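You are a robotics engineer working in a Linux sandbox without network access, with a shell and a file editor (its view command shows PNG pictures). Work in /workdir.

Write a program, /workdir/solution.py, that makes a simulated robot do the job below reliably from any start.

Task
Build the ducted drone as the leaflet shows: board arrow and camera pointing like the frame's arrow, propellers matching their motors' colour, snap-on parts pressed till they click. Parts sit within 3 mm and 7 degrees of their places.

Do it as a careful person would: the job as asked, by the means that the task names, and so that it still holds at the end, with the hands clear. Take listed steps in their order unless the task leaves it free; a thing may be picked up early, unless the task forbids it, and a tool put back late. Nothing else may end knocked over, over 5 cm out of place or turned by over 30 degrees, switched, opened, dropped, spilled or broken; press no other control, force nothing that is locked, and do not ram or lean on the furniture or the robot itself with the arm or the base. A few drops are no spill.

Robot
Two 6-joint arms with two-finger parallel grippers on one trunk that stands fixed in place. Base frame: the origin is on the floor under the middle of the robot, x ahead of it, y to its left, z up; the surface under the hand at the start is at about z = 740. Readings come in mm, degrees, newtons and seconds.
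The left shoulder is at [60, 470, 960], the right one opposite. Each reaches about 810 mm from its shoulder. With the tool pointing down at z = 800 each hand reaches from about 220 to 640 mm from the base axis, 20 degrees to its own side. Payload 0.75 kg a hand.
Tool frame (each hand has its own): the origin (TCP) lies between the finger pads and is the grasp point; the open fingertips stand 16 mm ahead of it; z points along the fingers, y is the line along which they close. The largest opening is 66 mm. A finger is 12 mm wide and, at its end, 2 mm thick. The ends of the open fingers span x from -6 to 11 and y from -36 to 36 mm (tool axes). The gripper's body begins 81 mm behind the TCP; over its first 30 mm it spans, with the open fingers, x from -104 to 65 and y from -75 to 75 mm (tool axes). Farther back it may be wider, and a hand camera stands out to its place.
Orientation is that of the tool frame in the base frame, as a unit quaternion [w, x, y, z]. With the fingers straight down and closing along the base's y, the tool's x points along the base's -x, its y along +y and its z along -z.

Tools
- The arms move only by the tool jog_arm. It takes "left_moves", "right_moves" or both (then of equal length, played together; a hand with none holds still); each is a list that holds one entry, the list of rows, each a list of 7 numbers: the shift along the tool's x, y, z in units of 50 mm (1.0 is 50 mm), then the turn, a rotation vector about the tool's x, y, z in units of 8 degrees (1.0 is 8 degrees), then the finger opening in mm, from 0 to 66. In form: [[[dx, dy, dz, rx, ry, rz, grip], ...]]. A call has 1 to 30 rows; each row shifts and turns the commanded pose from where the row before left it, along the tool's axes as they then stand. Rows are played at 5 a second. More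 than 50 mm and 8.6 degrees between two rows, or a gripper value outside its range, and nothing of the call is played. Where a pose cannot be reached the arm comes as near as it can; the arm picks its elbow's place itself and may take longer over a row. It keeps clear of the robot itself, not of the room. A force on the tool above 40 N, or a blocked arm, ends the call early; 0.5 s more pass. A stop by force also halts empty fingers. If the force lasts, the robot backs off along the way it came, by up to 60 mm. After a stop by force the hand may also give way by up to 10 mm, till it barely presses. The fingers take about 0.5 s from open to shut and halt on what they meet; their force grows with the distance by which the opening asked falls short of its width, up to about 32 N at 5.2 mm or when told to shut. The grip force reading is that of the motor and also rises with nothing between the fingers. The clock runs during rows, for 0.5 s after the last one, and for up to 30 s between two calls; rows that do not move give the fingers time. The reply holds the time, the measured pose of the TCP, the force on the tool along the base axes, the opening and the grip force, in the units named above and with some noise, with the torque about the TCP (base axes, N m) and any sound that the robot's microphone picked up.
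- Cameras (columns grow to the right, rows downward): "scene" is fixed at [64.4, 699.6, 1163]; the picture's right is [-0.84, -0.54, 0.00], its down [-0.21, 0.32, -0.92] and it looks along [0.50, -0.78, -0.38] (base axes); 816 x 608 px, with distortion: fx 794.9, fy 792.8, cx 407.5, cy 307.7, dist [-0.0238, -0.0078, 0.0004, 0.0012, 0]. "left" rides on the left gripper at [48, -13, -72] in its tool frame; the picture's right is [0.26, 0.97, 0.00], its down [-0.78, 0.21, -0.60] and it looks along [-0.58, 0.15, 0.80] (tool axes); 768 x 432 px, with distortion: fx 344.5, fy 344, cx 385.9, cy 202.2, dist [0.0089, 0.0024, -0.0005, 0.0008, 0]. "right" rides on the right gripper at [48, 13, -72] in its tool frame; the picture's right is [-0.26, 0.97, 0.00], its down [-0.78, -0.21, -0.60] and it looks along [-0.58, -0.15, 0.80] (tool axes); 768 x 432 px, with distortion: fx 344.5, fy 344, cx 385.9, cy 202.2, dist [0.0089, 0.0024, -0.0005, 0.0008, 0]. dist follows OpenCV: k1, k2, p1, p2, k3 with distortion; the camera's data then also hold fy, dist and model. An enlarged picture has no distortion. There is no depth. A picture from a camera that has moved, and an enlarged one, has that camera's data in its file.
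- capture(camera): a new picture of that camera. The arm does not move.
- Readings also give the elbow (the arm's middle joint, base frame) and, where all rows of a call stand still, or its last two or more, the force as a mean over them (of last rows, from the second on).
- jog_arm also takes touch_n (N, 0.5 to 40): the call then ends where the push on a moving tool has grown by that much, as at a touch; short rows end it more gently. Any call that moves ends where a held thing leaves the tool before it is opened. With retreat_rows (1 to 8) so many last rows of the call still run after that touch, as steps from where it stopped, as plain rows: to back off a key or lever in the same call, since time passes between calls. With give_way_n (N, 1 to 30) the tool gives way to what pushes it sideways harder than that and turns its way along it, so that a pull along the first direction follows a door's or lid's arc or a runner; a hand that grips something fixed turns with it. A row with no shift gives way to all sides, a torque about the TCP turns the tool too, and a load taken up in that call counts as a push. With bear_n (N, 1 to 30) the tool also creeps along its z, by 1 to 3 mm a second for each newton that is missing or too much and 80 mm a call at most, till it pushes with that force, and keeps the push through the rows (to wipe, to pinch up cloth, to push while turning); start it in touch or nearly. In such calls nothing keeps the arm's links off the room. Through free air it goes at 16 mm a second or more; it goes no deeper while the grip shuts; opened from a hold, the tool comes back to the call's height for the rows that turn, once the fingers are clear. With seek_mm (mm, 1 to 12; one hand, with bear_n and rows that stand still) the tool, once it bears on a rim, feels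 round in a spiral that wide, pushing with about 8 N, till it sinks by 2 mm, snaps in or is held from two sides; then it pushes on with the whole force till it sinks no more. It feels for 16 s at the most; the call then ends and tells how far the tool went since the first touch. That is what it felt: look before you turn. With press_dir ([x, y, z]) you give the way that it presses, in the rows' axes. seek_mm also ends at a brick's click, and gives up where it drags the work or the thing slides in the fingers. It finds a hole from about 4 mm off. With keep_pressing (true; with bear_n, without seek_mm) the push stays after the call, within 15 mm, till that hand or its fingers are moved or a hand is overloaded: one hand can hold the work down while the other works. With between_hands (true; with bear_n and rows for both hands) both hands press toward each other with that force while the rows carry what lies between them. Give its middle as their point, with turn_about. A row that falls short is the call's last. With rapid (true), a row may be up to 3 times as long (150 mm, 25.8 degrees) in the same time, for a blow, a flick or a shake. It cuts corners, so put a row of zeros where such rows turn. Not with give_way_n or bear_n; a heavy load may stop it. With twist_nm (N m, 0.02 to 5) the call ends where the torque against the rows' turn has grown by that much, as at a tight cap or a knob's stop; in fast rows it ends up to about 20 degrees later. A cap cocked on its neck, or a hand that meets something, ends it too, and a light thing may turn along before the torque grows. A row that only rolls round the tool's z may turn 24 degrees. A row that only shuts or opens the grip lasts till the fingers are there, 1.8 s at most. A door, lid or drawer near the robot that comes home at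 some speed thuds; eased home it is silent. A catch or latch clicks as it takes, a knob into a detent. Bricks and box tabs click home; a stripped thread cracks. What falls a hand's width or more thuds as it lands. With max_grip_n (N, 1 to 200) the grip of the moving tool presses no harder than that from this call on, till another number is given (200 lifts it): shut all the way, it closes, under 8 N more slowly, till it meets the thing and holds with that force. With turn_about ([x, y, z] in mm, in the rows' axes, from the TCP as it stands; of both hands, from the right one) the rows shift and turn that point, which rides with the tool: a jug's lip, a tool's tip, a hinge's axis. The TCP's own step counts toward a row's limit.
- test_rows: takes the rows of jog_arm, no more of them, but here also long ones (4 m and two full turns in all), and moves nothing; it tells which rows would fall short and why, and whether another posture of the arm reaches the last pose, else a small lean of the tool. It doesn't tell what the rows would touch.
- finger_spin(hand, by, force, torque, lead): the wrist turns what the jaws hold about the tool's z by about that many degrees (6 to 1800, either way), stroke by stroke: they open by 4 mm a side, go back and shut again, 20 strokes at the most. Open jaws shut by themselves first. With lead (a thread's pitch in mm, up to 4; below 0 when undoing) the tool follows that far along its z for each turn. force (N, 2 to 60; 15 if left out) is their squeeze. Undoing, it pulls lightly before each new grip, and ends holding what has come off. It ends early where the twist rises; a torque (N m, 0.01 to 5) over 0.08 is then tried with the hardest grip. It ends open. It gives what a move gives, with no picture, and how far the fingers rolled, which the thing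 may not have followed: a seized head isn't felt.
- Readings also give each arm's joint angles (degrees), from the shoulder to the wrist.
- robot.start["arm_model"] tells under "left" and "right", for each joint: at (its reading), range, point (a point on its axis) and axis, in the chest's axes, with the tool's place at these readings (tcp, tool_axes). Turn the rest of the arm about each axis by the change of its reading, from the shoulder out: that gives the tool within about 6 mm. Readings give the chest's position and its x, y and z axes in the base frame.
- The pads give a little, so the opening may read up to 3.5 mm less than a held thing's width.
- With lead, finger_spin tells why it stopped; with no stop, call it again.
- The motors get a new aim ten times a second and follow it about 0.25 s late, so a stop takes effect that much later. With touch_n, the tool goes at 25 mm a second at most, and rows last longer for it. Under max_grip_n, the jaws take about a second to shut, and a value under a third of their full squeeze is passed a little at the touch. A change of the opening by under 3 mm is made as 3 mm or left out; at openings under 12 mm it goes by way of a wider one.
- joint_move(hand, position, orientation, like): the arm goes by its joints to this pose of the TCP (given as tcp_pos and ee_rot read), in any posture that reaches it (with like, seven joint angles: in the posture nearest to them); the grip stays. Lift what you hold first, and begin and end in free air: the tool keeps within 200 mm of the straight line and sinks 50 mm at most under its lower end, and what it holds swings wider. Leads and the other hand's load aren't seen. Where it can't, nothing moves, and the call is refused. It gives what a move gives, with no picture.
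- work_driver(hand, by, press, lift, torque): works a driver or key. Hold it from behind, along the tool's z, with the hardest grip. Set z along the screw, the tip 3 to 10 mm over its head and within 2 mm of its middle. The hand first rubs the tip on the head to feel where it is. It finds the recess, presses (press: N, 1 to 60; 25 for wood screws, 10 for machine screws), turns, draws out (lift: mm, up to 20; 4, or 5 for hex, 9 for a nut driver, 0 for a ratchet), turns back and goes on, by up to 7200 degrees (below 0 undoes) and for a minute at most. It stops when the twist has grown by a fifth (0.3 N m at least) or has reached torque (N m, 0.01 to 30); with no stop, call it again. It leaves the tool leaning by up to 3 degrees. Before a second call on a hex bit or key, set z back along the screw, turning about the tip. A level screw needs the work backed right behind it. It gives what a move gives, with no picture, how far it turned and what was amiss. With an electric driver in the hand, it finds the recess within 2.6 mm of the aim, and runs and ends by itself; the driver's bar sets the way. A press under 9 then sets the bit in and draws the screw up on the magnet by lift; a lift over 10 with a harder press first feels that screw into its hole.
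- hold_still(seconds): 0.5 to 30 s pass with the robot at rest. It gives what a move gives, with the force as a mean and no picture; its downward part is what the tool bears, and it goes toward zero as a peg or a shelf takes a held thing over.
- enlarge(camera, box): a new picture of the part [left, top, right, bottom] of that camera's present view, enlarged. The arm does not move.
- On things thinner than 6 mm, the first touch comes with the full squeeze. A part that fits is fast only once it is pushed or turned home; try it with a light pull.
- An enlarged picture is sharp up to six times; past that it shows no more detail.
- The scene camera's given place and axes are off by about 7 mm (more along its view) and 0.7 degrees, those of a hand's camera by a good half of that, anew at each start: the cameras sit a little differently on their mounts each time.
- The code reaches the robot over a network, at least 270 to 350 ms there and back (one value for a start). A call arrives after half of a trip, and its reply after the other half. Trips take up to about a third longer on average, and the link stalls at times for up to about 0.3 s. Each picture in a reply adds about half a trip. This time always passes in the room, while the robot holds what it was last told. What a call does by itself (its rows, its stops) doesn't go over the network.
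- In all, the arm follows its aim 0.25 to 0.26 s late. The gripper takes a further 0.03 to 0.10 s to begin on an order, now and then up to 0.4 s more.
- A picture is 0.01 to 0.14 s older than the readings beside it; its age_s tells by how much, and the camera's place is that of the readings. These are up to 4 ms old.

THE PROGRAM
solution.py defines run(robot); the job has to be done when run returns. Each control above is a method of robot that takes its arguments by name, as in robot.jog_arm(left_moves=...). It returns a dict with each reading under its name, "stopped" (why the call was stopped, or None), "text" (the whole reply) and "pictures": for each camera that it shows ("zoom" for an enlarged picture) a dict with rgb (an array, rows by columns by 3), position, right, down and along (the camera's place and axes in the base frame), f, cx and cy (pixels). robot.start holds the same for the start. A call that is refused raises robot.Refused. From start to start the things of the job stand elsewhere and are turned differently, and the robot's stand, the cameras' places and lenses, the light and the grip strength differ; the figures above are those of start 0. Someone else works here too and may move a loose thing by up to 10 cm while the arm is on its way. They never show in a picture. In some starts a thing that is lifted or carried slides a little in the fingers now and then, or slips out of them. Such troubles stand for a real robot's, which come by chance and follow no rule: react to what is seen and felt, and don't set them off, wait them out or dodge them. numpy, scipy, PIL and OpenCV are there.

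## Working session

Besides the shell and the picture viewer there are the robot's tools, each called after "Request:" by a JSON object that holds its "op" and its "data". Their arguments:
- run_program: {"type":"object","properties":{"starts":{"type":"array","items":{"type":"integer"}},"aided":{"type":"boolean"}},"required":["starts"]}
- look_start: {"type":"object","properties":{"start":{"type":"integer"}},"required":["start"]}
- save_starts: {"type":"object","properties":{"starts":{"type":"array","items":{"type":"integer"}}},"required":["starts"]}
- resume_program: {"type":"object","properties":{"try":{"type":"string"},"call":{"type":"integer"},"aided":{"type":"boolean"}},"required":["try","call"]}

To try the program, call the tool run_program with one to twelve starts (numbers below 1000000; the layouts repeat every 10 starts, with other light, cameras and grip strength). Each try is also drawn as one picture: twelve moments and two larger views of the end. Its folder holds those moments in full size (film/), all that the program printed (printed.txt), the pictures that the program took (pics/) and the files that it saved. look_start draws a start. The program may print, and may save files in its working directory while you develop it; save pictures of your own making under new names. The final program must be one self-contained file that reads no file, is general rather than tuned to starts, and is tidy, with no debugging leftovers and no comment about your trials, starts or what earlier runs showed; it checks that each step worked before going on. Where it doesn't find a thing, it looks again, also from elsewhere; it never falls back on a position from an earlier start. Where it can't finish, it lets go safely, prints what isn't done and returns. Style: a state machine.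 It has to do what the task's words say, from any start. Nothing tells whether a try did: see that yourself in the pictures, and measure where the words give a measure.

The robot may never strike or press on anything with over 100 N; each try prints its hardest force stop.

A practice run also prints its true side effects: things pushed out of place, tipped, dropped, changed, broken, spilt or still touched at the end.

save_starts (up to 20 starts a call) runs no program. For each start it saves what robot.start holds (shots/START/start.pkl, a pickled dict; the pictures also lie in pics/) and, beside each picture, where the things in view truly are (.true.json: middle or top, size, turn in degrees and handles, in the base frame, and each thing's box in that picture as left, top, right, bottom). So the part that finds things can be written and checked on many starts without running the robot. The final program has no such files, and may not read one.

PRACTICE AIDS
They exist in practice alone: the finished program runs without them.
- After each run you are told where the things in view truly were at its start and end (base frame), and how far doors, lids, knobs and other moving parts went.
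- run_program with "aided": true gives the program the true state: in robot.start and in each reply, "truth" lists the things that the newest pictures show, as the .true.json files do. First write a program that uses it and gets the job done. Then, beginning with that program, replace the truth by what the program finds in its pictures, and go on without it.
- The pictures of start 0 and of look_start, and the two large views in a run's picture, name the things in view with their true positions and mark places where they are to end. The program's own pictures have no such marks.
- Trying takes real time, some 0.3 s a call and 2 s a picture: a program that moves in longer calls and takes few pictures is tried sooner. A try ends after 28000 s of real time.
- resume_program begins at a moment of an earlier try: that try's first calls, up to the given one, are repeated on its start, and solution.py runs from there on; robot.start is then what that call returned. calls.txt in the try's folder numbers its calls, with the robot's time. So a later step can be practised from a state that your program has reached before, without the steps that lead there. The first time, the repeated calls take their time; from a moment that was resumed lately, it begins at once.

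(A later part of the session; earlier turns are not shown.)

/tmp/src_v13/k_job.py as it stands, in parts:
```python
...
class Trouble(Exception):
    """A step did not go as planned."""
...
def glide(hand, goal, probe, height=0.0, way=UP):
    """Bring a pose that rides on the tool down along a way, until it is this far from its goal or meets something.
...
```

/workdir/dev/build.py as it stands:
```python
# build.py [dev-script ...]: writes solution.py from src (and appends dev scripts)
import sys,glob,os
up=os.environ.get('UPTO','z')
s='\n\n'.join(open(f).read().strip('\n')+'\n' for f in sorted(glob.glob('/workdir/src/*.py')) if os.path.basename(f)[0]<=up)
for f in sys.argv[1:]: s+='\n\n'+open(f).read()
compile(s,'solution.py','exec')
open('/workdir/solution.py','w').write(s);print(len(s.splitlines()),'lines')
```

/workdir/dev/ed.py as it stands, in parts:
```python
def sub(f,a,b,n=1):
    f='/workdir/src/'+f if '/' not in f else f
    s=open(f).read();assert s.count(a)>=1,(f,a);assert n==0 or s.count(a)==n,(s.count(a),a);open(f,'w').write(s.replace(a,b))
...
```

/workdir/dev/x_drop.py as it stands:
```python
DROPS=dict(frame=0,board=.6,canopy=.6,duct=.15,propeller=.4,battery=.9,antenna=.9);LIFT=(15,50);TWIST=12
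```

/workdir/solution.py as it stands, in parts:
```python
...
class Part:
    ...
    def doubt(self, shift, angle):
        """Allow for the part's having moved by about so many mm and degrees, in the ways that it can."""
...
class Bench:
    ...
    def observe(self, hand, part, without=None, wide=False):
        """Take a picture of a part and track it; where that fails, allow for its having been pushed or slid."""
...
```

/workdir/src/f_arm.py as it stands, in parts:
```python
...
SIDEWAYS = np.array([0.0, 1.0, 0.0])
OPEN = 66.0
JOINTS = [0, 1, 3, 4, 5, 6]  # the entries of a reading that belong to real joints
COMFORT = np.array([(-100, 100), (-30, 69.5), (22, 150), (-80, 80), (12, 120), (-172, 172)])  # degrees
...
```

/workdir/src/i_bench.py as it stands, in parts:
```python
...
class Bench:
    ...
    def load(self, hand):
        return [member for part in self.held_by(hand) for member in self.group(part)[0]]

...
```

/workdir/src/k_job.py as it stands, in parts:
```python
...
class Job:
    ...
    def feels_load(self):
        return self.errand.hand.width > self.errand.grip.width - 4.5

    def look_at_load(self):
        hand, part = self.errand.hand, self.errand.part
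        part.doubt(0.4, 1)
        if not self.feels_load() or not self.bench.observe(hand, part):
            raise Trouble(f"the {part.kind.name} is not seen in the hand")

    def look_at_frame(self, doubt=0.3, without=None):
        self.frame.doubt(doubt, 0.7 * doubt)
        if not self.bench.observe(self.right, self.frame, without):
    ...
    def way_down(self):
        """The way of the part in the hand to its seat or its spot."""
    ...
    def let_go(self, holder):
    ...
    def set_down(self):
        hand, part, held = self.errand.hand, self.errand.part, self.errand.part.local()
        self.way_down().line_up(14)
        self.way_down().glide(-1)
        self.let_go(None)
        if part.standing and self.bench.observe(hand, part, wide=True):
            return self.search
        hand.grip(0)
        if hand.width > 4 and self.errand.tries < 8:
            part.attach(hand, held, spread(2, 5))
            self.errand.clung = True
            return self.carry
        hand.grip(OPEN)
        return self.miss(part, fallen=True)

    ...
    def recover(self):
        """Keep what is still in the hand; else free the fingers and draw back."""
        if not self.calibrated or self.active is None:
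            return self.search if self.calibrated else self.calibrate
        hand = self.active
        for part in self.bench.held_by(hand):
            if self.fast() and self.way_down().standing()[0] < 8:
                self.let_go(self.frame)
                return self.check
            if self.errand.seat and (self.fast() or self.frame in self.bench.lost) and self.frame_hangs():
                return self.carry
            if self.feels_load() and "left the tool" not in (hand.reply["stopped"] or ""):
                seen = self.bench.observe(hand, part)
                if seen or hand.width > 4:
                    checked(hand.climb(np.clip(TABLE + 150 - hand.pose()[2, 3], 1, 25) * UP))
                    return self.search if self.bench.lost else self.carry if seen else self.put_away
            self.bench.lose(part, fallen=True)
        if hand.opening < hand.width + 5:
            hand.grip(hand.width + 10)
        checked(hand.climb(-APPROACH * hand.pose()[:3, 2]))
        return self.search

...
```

View /tmp/a.png

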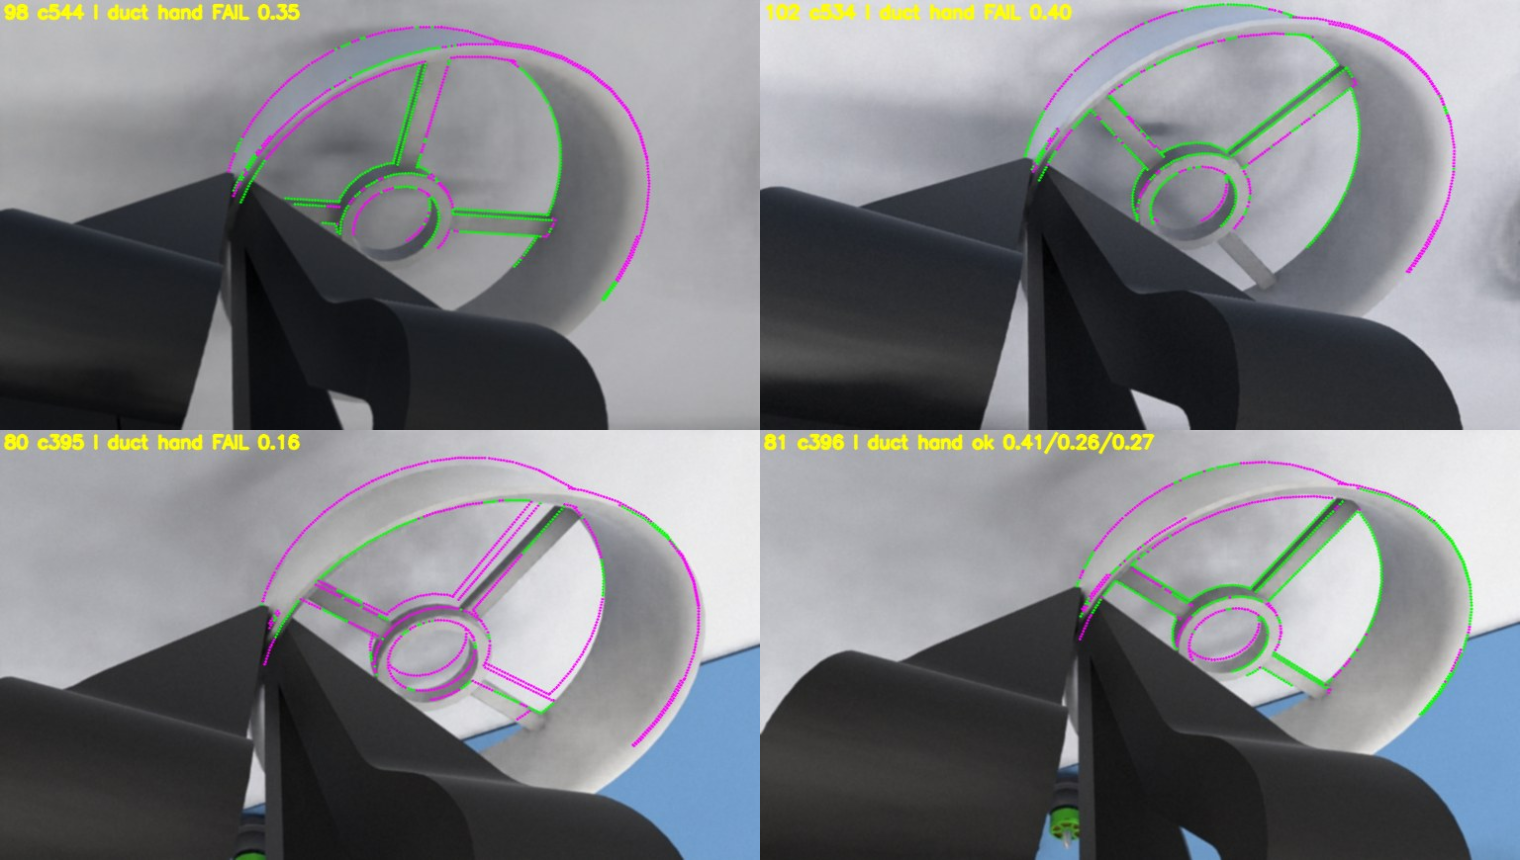

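```bash
cd /workdir && cat > /tmp/w.py <<'E'
import pickle,glob,numpy as np,re
for f in sorted(glob.glob('runs/0[12]*/log.pkl')):
    try: L=pickle.load(open(f,'rb'))
    except Exception as e: continue
    ws=[]
    for c,n,k,o in L['moves']:
        for s in('left','right'):
            if s+'_moves' in k and k[s+'_moves'][0][-1][6]==0 and o[s+'_grip_width']<6: ws.append(o[s+'_grip_width'])
    ws=np.array(ws)
    if len(ws): print(f[5:16],'empty',sorted(set(ws[ws<0.8].tolist())),'held',(ws[ws>=.8].min(),ws[ws>=.8].max()) if (ws>=.8).any() else '')
E
python3 /tmp/w.py | sed 's/np.float64//g'; grep -h "glide to -1.0" runs/025_*/log.txt runs/022_*/log.txt | sed 's/ ang.*//' | awk '{print $NF}' | cut -d'(' -f1 | sort -n | tr '\n' ' '
```

```text
014_start0/ empty [0.6] held 
014_start2/ empty [] held ((1.9), (1.9))
016_start0/ empty [] held ((1.9), (1.9))
017_start10 empty [0.0] held 
017_start11 empty [0.0] held 
017_start12 empty [] held ((1.5), (1.5))
017_start13 empty [] held ((1.9), (1.9))
017_start14 empty [] held ((1.9), (1.9))
017_start17 empty [0.7] held 
018_start10 empty [0.7] held 
018_start14 empty [0.7] held 
018_start15 empty [] held ((0.8), (0.8))
018_start16 empty [] held ((0.8), (1.6))
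019_start2/ empty [] held ((1.9), (1.9))
019_start3/ empty [] held ((1.8), (1.8))
019_start5/ empty [0.0] held ((0.8), (2.0))
019_start7/ empty [] held ((1.7), (1.9))
020_start10 empty [0.7] held ((2.0), (2.0))
020_start11 empty [0.6] held 
020_start20 empty [0.7] held 
020_start21 empty [] held ((0.8), (0.8))
020_start26 empty [0.0] held ((0.8), (1.8))
020_start29 empty [] held ((1.3), (1.5))
022_start21 empty [0.0] held ((0.8), (0.8))
022_start23 empty [0.7] held 
022_start24 empty [0.7] held 
022_start25 empty [] held ((0.9), (1.5))
022_start29 empty [] held ((0.8), (0.8))
025_start22 empty [0.0] held ((2.1), (2.1))
025_start27 empty [0.6] held ((1.6), (1.6))
025_start28 empty [] held ((1.5), (1.9))
025_start30 empty [0.7] held 
025_start31 empty [0.7] held 
025_start33 empty [] held ((1.6), (1.6))
025_start36 empty [0.0] held ((0.8), (1.6))
025_start39 empty [0.7] held 
-1.5 -1.4 -1.3 -1.3 -1.3 -1.2 -1.2 -1.1 -1.1 -1.1 -1.1 -1.0 -1.0 -0.9 -0.9 -0.9 -0.9 -0.9 -0.9 -0.8 -0.8 -0.8 -0.8 -0.7 -0.7 -0.7 -0.6 -0.6 -0.6 -0.6 -0.6 -0.6 -0.6 -0.6 -0.6 -0.5 -0.5 -0.5 -0.5 -0.5 -0.5 -0.5 -0.5 -0.5 -0.5 -0.5 -0.5 -0.5 -0.5 -0.4 -0.4 -0.4 -0.4 -0.4 -0.4 -0.4 -0.4 -0.4 -0.3 -0.3 -0.3 -0.3 -0.3 -0.3 -0.3 -0.3 -0.3 -0.3 -0.2 -0.2 -0.2 -0.2 -0.1 -0.1 -0.1 -0.1 -0.0 -0.0 0.0 0.0 0.0 0.0 0.0 0.1 0.1 0.1 0.1 0.1 0.2 0.2 0.3 0.3 0.4 0.4 0.4 0.5 0.5 0.6 0.6 0.6 0.7 0.7 0.7 0.8 0.8 0.8 1.0 1.0 1.1 1.1 1.1 1.2 1.2 1.5 1.6 1.8 1.8 1.8 1.9 1.9 1.9 8.4 10.0 14.1 
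```

```bash
cd /workdir && grep -B5 -A3 -E "glide to -1.0.* (10.0|14.1)\([^ ]*\) ang" runs/025_*/log.txt runs/022_*/log.txt | cut -c1-240
```

```text
runs/025_start28/log.txt-   glide to 0.0 c624: 11.6(-0.0,0.5) 10.1(-0.7,0.2) 9.2(-0.0,-0.1) 6.3(0.6,-0.5) 3.8(0.1,-0.4) 2.2(0.7,-0.2) 0.3(-0.5,0.1) ang [ 0.21  0.04 -0.18]
runs/025_start28/log.txt-CARRY c631 t=894.3 cpu=52 
runs/025_start28/log.txt-  [109 c635 l duct hand FAIL 0.42] n=1136 span=0.0 step [ 0.1  -0.11 -0.07] [-0.39  1.13 -0.62] sd [0.08 0.09 0.15] m=0 held [0. 0. 0. 0. 0. 0.]
runs/025_start28/log.txt-  [110 c636 l duct hand ok 0.45/0.29/0.32] n=1049 span=8 step [ 0.12 -0.11 -0.09] [-0.33  1.   -0.59] sd [0.09 0.1  0.17] m=0 held [ 0.17  0.04  0.06 -0.67 -0.8   0.61]
runs/025_start28/log.txt-SET_DOWN c636 t=894.3 cpu=52 
runs/025_start28/log.txt:   glide to -1.0 c637: 15.8(-0.7,1.0) 14.7(-0.2,0.8) 14.5(-0.0,0.7) 14.6(-1.0,0.7) 14.1(-1.3,0.6) ang [0.57 0.58 0.06]
runs/025_start28/log.txt-  [111 c645 l duct table ok 0.62/0.48/0.44] n=973 span=45 step [-0.21  0.96  0.41] [-0.09  0.08  0.33] sd [0.11 0.09 0.23] m=0
runs/025_start28/log.txt-SURVEY c645 t=894.3 cpu=54 
runs/025_start28/log.txt-CHOOSE c645 t=894.3 cpu=54 
--
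runs/022_start24/log.txt-   glide to 12.0 c369: 25.7(-1.6,-0.5) 21.8(1.0,-0.3) 21.4(0.7,-0.4) 20.0(0.1,-0.2) 18.4(0.0,-0.1) 18.2(-0.0,-0.1) 18.0(-0.7,-0.1) 15.3(-0.6,0.1) 12.4(-0.1,0.5) ang [ 0.24  0.38 -0.01]
runs/022_start24/log.txt-   glide to 0.0 c377: 12.4(-0.1,0.5) 10.8(0.0,0.5) 10.5(-0.3,0.5) 8.0(0.0,0.7) 7.2(-0.1,0.1) 6.6(-0.8,-0.4) 4.0(-0.8,-0.4) 0.7(1.1,0.0) 0.0(1.1,-0.1) ang [ 0.32  0.47 -0.09]
runs/022_start24/log.txt-CARRY c386 t=541.0 cpu=43 
runs/022_start24/log.txt-  [82 c390 l duct hand ok 0.58] n=1158 span=0.0 step [0.01 0.12 0.33] [0.8  0.09 0.12] sd [0.05 0.06 0.09] m=0 held [ 0.08  0.   -0.26  0.23  0.77 -0.12]
runs/022_start24/log.txt-SET_DOWN c390 t=541.0 cpu=43 
runs/022_start24/log.txt:   glide to -1.0 c391: 10.7(2.6,-1.3) 10.6(2.0,-1.3) 10.4(1.5,0.6) 10.1(1.0,0.6) 10.0(0.5,0.4) ang [0.19 0.31 0.01]
runs/022_start24/log.txt-  [83 c399 l duct table ok 0.62/0.44/0.43] n=996 span=45 step [ 0.71 -1.11  0.26] [-0.    0.02 -0.13] sd [0.07 0.1  0.19] m=0
runs/022_start24/log.txt-SURVEY c399 t=541.0 cpu=44 
runs/022_start24/log.txt-CHOOSE c399 t=541.0 cpu=44 
```

```bash
cd /workdir && cat > /tmp/e.py <<'E'
import sys; sys.path.insert(0,'dev')
from ed import *
sub('src/f_arm.py','OPEN = 66.0\n','OPEN, SHUT = 66.0, 0.3  # the widest opening, and the most that fingers read when shut on nothing\n',1)
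sub('src/k_job.py','''    def look_at_load(self):
        hand, part = self.errand.hand, self.errand.part
        part.doubt(0.4, 1)
        if not self.feels_load() or not self.bench.observe(hand, part):
            raise Trouble(f"the {part.kind.name} is not seen in the hand")
''','''    def look_at_load(self):
        """A part that is bound for a seat has to be seen. For the table it will do that the fingers feel it."""
        hand, part = self.errand.hand, self.errand.part
        part.doubt(0.4, 1)
        seen = self.feels_load() and self.bench.observe(hand, part)
        if not seen and (self.errand.seat or not self.feels_load() or hand.width < SHUT):
            raise Trouble(f"the {part.kind.name} is not seen in the hand")
''',1)
sub('src/k_job.py','''        self.way_down().glide(-1)
        self.let_go(None)
''','''        if self.way_down().glide(-1)[0] > 3:
            self.way_down().glide(-1)
        self.let_go(None)
''',1)
sub('src/k_job.py','if hand.width > 4 and self.errand.tries < 8:','if hand.width > SHUT and self.errand.tries < 8:',1)
sub('src/k_job.py','if seen or hand.width > 4:','if seen or hand.width > SHUT:',1)
E
cat dev/ed.py; python3 /tmp/e.py; python3 dev/build.py dev/x_drop.py dev/x_log.py; grep -n "SHUT" solution.py; cat dev/drops.py
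```

```text
def sub(f,a,b,n=1):
    f='/workdir/src/'+f if '/' not in f else f
    s=open(f).read();assert s.count(a)>=1,(f,a);assert n==0 or s.count(a)==n,(s.count(a),a);open(f,'w').write(s.replace(a,b))
def between(f,a,b,new):
    f='/workdir/src/'+f if '/' not in f else f
    s=open(f).read();i=s.index(a);j=s.index(b,i+1) if b else len(s);open(f,'w').write(s[:i]+new+s[j:])
2432 lines
662:OPEN, SHUT = 66.0, 0.3  # the widest opening, and the most that fingers read when shut on nothing
2067:        if not seen and (self.errand.seat or not self.feels_load() or hand.width < SHUT):
2135:        if hand.width > SHUT and self.errand.tries < 8:
2205:                if seen or hand.width > SHUT:
import sys,re,glob
for run in sorted(sum((glob.glob(f'/workdir/runs/{a}*') for a in sys.argv[1:]),[])):
    print('==',run.split('/')[-1])
    for l in open(f'{run}/log.txt'):
        l=l.rstrip()
        if 'TUMBLED' in l: print('   ',re.sub(r' t=\S+ cpu=\S+| cost \S+ q \[.*?\]|array|APPROACH','',l))
        elif 'HUNT' in l or l.startswith('  areas'): print('   ',re.sub(r'HUNT |propeller|\| truth','',l)[:150])
        elif ' drop ' in l or 'pop' in l or 'Not ' in l or 'No grip' in l or 'Error' in l: print(l[:120])
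        elif 'Setback' in l and 'INJ' not in l: print(l[:110])
        elif l.startswith(('PUT_AWAY','GIVE')): print(l.split(' t=')[0])
```

Request:
{"op": "run_program", "data": {"starts": [41,43,44,46], "aided": true}}

```text
start 41: the program ran to its end; ended at 2634 s after 1656 calls; force stops 0; side effects: none; picture: runs/026_start41/film.png
truly, at the start (base frame, mm): ducted drone frame middle [569.0, -67.0, 756.0], turned -87.0 degrees; flight board middle [467.0, -438.0, 746.0], turned -65.0 degrees; propeller duct middle [441.0, 78.0, 753.0], turned -105.0 degrees; propeller duct middle [453.0, -256.0, 753.0], turned -80.0 degrees; propeller duct middle [599.0, -266.0, 753.0], turned -89.0 degrees; propeller duct middle [566.0, 97.0, 753.0], turned -68.0 degrees; push-on propeller middle [455.0, 263.0, 748.0], turned -86.0 degrees; push-on propeller middle [580.0, 255.0, 748.0], turned -115.0 degrees; push-on propeller middle [660.0, 179.0, 748.0], turned -108.0 degrees; push-on propeller middle [421.0, 207.0, 748.0], turned -87.0 degrees; camera canopy middle [583.0, -395.0, 754.0], turned -110.0 degrees; clip-in battery middle [502.0, -362.0, 749.0], turned 16.0 degrees; video antenna middle [722.0, 244.0, 762.0], turned -120.0 degrees; thumb nut middle [450.0, 337.0, 746.0], turned -90.0 degrees; thumb nut middle [508.0, 337.0, 746.0], turned -90.0 degrees; spacer middle [450.0, 387.0, 752.0], turned -90.0 degrees
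truly, at the end (base frame, mm): ducted drone frame middle [411.0, -179.0, 756.0], turned -50.0 degrees; propeller duct middle [489.0, -188.0, 760.0], turned -140.0 degrees; propeller duct middle [407.0, -258.0, 760.0], turned -50.0 degrees; propeller duct middle [332.0, -169.0, 760.0], turned -50.0 degrees; propeller duct middle [414.0, -99.0, 760.0], turned -140.0 degrees; push-on propeller middle [332.0, -169.0, 772.0], turned -50.0 degrees; push-on propeller middle [414.0, -99.0, 772.0], turned 131.0 degrees; push-on propeller middle [489.0, -188.0, 772.0], turned 130.0 degrees; push-on propeller middle [407.0, -258.0, 772.0], turned 131.0 degrees; camera canopy middle [410.0, -179.0, 762.0], turned -50.0 degrees; clip-in battery middle [411.0, -179.0, 780.0], turned 130.0 degrees; video antenna middle [448.0, -147.0, 770.0], turned 94.0 degrees; spacer middle [450.0, 387.0, 752.0], turned -90.0 degrees; thumb nut middle [450.0, 337.0, 746.0], turned -90.0 degrees; top plate middle [480.0, 475.0, 748.0], turned -95.0 degrees; spacer middle [508.0, 387.0, 752.0], turned -90.0 degrees
Setback: the fingers did not get down round the battery
The drone is built.

start 43: the program ran to its end; ended at 2130 s after 1352 calls; force stops 0; side effects: none; picture: runs/026_start43/film.png
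truly, at the start (base frame, mm): ducted drone frame middle [566.0, -56.0, 756.0], turned -108.0 degrees; flight board middle [449.0, -356.0, 746.0], turned -84.0 degrees; propeller duct middle [393.0, 67.0, 753.0], turned -92.0 degrees; propeller duct middle [394.0, -173.0, 753.0], turned -57.0 degrees; propeller duct middle [592.0, -249.0, 753.0], turned -116.0 degrees; propeller duct middle [630.0, 99.0, 753.0], turned -86.0 degrees; push-on propeller middle [452.0, 166.0, 748.0], turned -107.0 degrees; push-on propeller middle [579.0, 246.0, 748.0], turned -106.0 degrees; push-on propeller middle [644.0, 218.0, 748.0], turned -102.0 degrees; push-on propeller middle [530.0, 141.0, 748.0], turned -76.0 degrees; camera canopy middle [614.0, -356.0, 754.0], turned -102.0 degrees; clip-in battery middle [527.0, -423.0, 749.0], turned -10.0 degrees; video antenna middle [712.0, 208.0, 762.0], turned -76.0 degrees; thumb nut middle [450.0, 337.0, 746.0], turned -90.0 degrees; thumb nut middle [508.0, 337.0, 746.0], turned -90.0 degrees; spacer middle [450.0, 387.0, 752.0], turned -90.0 degrees
truly, at the end (base frame, mm): ducted drone frame middle [404.0, -175.0, 756.0], turned -48.0 degrees; propeller duct middle [483.0, -183.0, 760.0], turned -135.0 degrees; propeller duct middle [402.0, -255.0, 760.0], turned -49.0 degrees; propeller duct middle [325.0, -168.0, 760.0], turned -139.0 degrees; propeller duct middle [406.0, -96.0, 760.0], turned -138.0 degrees; push-on propeller middle [325.0, -168.0, 772.0], turned 131.0 degrees; push-on propeller middle [402.0, -255.0, 772.0], turned 132.0 degrees; push-on propeller middle [470.0, -198.0, 757.0], turned 136.0 degrees; push-on propeller middle [530.0, 141.0, 748.0], turned -76.0 degrees; camera canopy middle [404.0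, -176.0, 762.0], turned -48.0 degrees; clip-in battery middle [527.0, -423.0, 749.0], turned -10.0 degrees; video antenna middle [712.0, 208.0, 762.0], turned -76.0 degrees; spacer middle [450.0, 387.0, 752.0], turned -90.0 degrees; thumb nut middle [450.0, 337.0, 746.0], turned -90.0 degrees; top plate middle [480.0, 475.0, 748.0], turned -95.0 degrees; thumb nut middle [508.0, 337.0, 746.0], turned -90.0 degrees
Setback: the orange propeller was missed
Setback: the fingers did not get down round the orange propeller
Setback: the orange propeller was missed
Setback: the fingers did not get down round the orange propeller
Setback: the fingers did not get down round the orange propeller
Setback: the fingers did not get down round the orange propeller
Setback: the orange propeller was missed
Not done: orange propeller, green propeller, battery, antenna

start 44: the program ran to its end; ended at 3396 s after 2117 calls; force stops 0; side effects: none; picture: runs/026_start44/film.png
truly, at the start (base frame, mm): ducted drone frame middle [531.0, -91.0, 756.0], turned -72.0 degrees; flight board middle [461.0, -423.0, 746.0], turned -55.0 degrees; propeller duct middle [477.0, 100.0, 753.0], turned -82.0 degrees; propeller duct middle [462.0, -289.0, 753.0], turned -76.0 degrees; propeller duct middle [652.0, -268.0, 753.0], turned -99.0 degrees; propeller duct middle [649.0, 67.0, 753.0], turned -80.0 degrees; push-on propeller middle [353.0, 142.0, 748.0], turned -113.0 degrees; push-on propeller middle [456.0, 228.0, 748.0], turned -74.0 degrees; push-on propeller middle [649.0, 202.0, 748.0], turned -79.0 degrees; push-on propeller middle [553.0, 250.0, 748.0], turned -71.0 degrees; camera canopy middle [632.0, -401.0, 754.0], turned -84.0 degrees; clip-in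 battery middle [520.0, -418.0, 749.0], turned 7.0 degrees; video antenna middle [553.0, 145.0, 762.0], turned -69.0 degrees; thumb nut middle [450.0, 337.0, 746.0], turned -90.0 degrees; thumb nut middle [508.0, 337.0, 746.0], turned -90.0 degrees; spacer middle [450.0, 387.0, 752.0], turned -90.0 degrees
truly, at the end (base frame, mm): ducted drone frame middle [411.0, -180.0, 756.0], turned -48.0 degrees; propeller duct middle [332.0, -173.0, 760.0], turned -139.0 degrees; propeller duct middle [409.0, -260.0, 760.0], turned -48.0 degrees; propeller duct middle [490.0, -187.0, 760.0], turned -49.0 degrees; propeller duct middle [412.0, -101.0, 760.0], turned -139.0 degrees; push-on propeller middle [332.0, -173.0, 772.0], turned -49.0 degrees; push-on propeller middle [409.0, -260.0, 772.0], turned -48.0 degrees; push-on propeller middle [490.0, -187.0, 772.0], turned 131.0 degrees; push-on propeller middle [412.0, -101.0, 772.0], turned 131.0 degrees; camera canopy middle [410.0, -181.0, 762.0], turned -48.0 degrees; clip-in battery middle [411.0, -180.0, 780.0], turned 132.0 degrees; video antenna middle [447.0, -148.0, 770.0], turned 164.0 degrees; spacer middle [450.0, 387.0, 752.0], turned -90.0 degrees; thumb nut middle [450.0, 337.0, 746.0], turned -90.0 degrees; top plate middle [480.0, 475.0, 748.0], turned -95.0 degrees; spacer middle [508.0, 387.0, 752.0], turned -90.0 degrees
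Setback: the fingers did not get down round the battery
Setback: the fingers did not get down round the antenna
The drone is built.

start 46: the program ran to its end; ended at 3212 s after 1953 calls; force stops 0; side effects: none; picture: runs/026_start46/film.png
truly, at the start (base frame, mm): ducted drone frame middle [524.0, -111.0, 756.0], turned -86.0 degrees; flight board middle [324.0, -291.0, 746.0], turned -79.0 degrees; propeller duct middle [439.0, 102.0, 753.0], turned -65.0 degrees; propeller duct middle [490.0, -264.0, 753.0], turned -66.0 degrees; propeller duct middle [676.0, -264.0, 753.0], turned -98.0 degrees; propeller duct middle [573.0, 108.0, 753.0], turned -103.0 degrees; push-on propeller middle [358.0, 222.0, 748.0], turned -91.0 degrees; push-on propeller middle [571.0, 213.0, 748.0], turned -90.0 degrees; push-on propeller middle [620.0, 216.0, 748.0], turned -89.0 degrees; push-on propeller middle [468.0, 240.0, 748.0], turned -101.0 degrees; camera canopy middle [607.0, -360.0, 754.0], turned -82.0 degrees; clip-in battery middle [504.0, -418.0, 749.0], turned -13.0 degrees; video antenna middle [678.0, 191.0, 762.0], turned -68.0 degrees; thumb nut middle [450.0, 337.0, 746.0], turned -90.0 degrees; spacer middle [450.0, 387.0, 752.0], turned -90.0 degrees; thumb nut middle [508.0, 337.0, 746.0], turned -90.0 degrees
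truly, at the end (base frame, mm): ducted drone frame middle [418.0, -175.0, 756.0], turned -50.0 degrees; propeller duct middle [339.0, -165.0, 760.0], turned -141.0 degrees; propeller duct middle [413.0, -254.0, 760.0], turned -50.0 degrees; propeller duct middle [422.0, -96.0, 760.0], turned -51.0 degrees; propeller duct middle [496.0, -185.0, 760.0], turned -141.0 degrees; push-on propeller middle [339.0, -165.0, 772.0], turned 129.0 degrees; push-on propeller middle [422.0, -96.0, 772.0], turned 130.0 degrees; push-on propeller middle [496.0, -185.0, 772.0], turned 129.0 degrees; push-on propeller middle [413.0, -254.0, 772.0], turned 130.0 degrees; camera canopy middle [417.0, -176.0, 762.0], turned -51.0 degrees; clip-in battery middle [418.0, -175.0, 780.0], turned 129.0 degrees; video antenna middle [455.0, -144.0, 770.0], turned -156.0 degrees; spacer middle [450.0, 387.0, 752.0], turned -90.0 degrees; thumb nut middle [450.0, 337.0, 746.0], turned -90.0 degrees; top plate middle [480.0, 475.0, 748.0], turned -95.0 degrees; spacer middle [508.0, 387.0, 752.0], turned -90.0 degrees
The drone is built.
```

```bash
cd /workdir; python3 dev/drops.py 026_start43 | cut -c1-170 | head -80; for s in 41 44 46; do grep -c " drop " runs/026_start$s/log.txt; tail -5 runs/026_start$s/log.txt | grep FINISH; done
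```

```text
== 026_start43
  !c261 drop canopy [ 410. -172.  783.]
      [71 c271 suspect canopy 0.70/0 0.70/0 0.69/0 0.69/0 0.69/0] at [ 408. -174.  763.] lean 0  [404.0, -177.0, 763.0] tilt 0 cpu 25
      [73 c273 confirm canopy 0.69/0 0.69/0 0.67/0 0.67/0 0.26/179] at [ 408. -174.  762.] lean 0  [404.0, -177.0, 763.0] tilt 0 cpu 1
      areas ['0.00/0', '0.02/0', '0.02/0', '1.08/179', '0.00/0', '0.99/134']
      -> at [ 408. -174.  762.] lean 0  [404.0, -177.0, 763.0] tilt 0
     c276 right canopy at [ 408.12 -173.89] roll 0 lean 0 -> seat TUMBLED 0 w 43 slack 4.5
  !c642 drop duct [323.  -1. 781.]
      [116 c649 suspect duct 0.53/0 0.53/0 0.52/0 0.52/0 0.52/0] at [345. -11. 753.] lean 0  [342.0, -13.0, 753.0] tilt 0 cpu 57
      [117 c650 suspect duct 0.15/140 0.10/91 0.00/1 0.00/2 0.00/3] at [341. -40. 785.] lean 140  [342.0, -13.0, 753.0] tilt 0 cpu 57
      [118 c651 suspect duct 0.54/0 0.53/0 0.53/0 0.53/0 0.53/0] at [345. -11. 753.] lean 0  [342.0, -13.0, 753.0] tilt 0 cpu 57
      [119 c652 suspect duct 0.09/89 0.08/89 0.08/89 0.04/46 0.03/109] at [ 330. -139.  799.] lean 89  [327.0, -168.0, 760.0] tilt 0 cpu 57
      [121 c654 confirm duct 0.47/0 0.29/2 0.22/12] at [344. -10. 753.] lean 0  [342.0, -13.0, 753.0] tilt 0 cpu 1
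      areas ['0.00/0', '0.27/2', '0.14/12']
      -> at [344. -10. 753.] lean 0  [342.0, -13.0, 753.0] tilt 0
  !c691 drop duct [343. -12. 780.]
      [124 c697 suspect duct 0.59/0 0.58/0 0.58/0 0.58/0 0.58/0] at [370. -38. 753.] lean 0  [367.0, -40.0, 753.0] tilt 0 cpu 23
      [126 c699 confirm duct 0.53/0 0.52/0 0.24/6 0.00/15] at [370. -38. 753.] lean 0  [367.0, -40.0, 753.0] tilt 0 cpu 1
      areas ['0.00/0', '0.00/0', '0.76/6', '0.65/15']
      -> at [370. -38. 753.] lean 0  [367.0, -40.0, 753.0] tilt 0
  !c1089 drop orange propeller [ 489. -183.  765.]
      [169 c1095 suspect orange  0.62/0 0.62/0 0.62/0 0.61/0 0.61/0] at [ 487. -187.  774.] lean 0  [485.0, -188.0, 773.0] tilt 0 cpu 10
      [171 c1097 confirm orange  0.62/0 0.52/177 0.45/179 0.12/90 0.11/30] at [ 488. -187.  774.] lean 0  [485.0, -188.0, 773.0] tilt 0 cpu 1
      areas ['0.00/0', '0.03/179', '0.94/88', '0.47/30', '0.03/177', '0.74/90']
      -> at [ 488. -187.  774.] lean 0  [485.0, -188.0, 773.0] tilt 0
     c1097 right orange propeller at [ 487.58 -186.82] roll 81 lean 0 -> seat TUMBLED 0 w 12.9 slack 2.1
  !c1144 drop orange propeller [ 487. -185.  774.]
      [178 c1150 suspect orange  0.63/161 0.62/161 0.62/161 0.62/161 0.62/161] at [ 476. -203.  760.] lean 161  [475.0, -205.0, 759.0] tilt 160 cpu 9
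      [180 c1152 confirm orange  0.62/161 0.46/20 0.45/20 0.43/19 0.18/101] at [ 477. -202.  757.] lean 161  [475.0, -205.0, 759.0] tilt 160 cpu 1
      areas ['0.00/161', '0.07/20', '0.07/20', '0.07/19', '0.67/78', '0.63/101']
      -> at [ 477. -202.  757.] lean 161  [475.0, -205.0, 759.0] tilt 160
     c1152 right orange propeller at [ 476.39 -199.42] roll -107 lean 16 -> (([ 540., -290.]), 98) TUMBLED 161 w 11.3 slack 1.2
Setback: the orange propeller was missed
     c1181 right orange propeller at [ 476.62 -200.37] roll -105 lean 22 -> (([ 540., -290.]), 90) TUMBLED 159 w 11.3 slack 1.3
      [185 c1188 suspect orange  0.55/140 0.54/140 0.53/141 0.53/140 0.53/141] at [ 474. -202.  757.] lean 140  [472.0, -203.0, 757.0] tilt 139 cpu 15
      [186 c1189 suspect orange  0.26/100 0.25/105 0.24/100 0.23/129 0.23/118] at [ 776. -169.  758.] lean 100  [472.0, -203.0, 757.0] tilt 139 cpu 15
      [188 c1191 confirm orange  0.48/140 0.47/139 0.32/136 0.25/40 0.15/23] at [ 475. -201.  755.] lean 140  [472.0, -203.0, 757.0] tilt 139 cpu 1
      areas ['0.00/139', '0.00/140', '0.15/136', '0.40/40', '0.36/111', '0.43/23']
      -> at [ 475. -202.  757.] lean 139  [472.0, -203.0, 757.0] tilt 139
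     c1191 right orange propeller at [ 476.9  -196.72] roll -61 lean 21 -> (([ 540., -290.]), 90) TUMBLED 139 w 12.9 slack 1.8
Setback: the fingers did not get down round the orange propeller
     c1213 right orange propeller at [ 476.95 -196.15] roll -61 lean 21 -> (([ 540., -290.]), 90) TUMBLED 139 w 12.9 slack 1.6
Setback: the orange propeller was missed
     c1242 right orange propeller at [ 476.89 -196.2 ] roll 117 lean 22 -> (([ 540., -290.]), 98) TUMBLED 139 w 12.9 slack 1.6
Setback: the fingers did not get down round the orange propeller
     c1264 right orange propeller at [ 475.68 -193.05] roll -56 lean 22 -> (([ 540., -290.]), 90) TUMBLED 137 w 12.9 slack 1.6
Setback: the fingers did not get down round the orange propeller
     c1291 right orange propeller at [ 475.43 -193.06] roll 122 lean 23 -> (([ 540., -290.]), 98) TUMBLED 137 w 12.9 slack 1.2
Setback: the fingers did not get down round the orange propeller
     c1318 right orange propeller at [ 475.73 -192.38] roll -57 lean 21 -> (([ 540., -290.]), 90) TUMBLED 138 w 12.9 slack 1.4
Setback: the orange propeller was missed
     c1347 right orange propeller at [ 475.54 -192.29] roll -57 lean 21 -> (([ 540., -290.]), 90) TUMBLED 138 w 12.9 slack 1.4
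GIVE_UP c1350
Not done: orange propeller, green propeller, battery, antenna
7
FINISH c1655 t=2627.7 cpu=154 
10
FINISH c2116 t=3385.1 cpu=198 
8
FINISH c1952 t=3200.0 cpu=311 
```

```bash
cd /workdir && python3 dev/build.py dev/x_log.py && grep -n "^DROPS" solution.py
```

```text
2429 lines
2272:DROPS=globals().get('DROPS',{})
```

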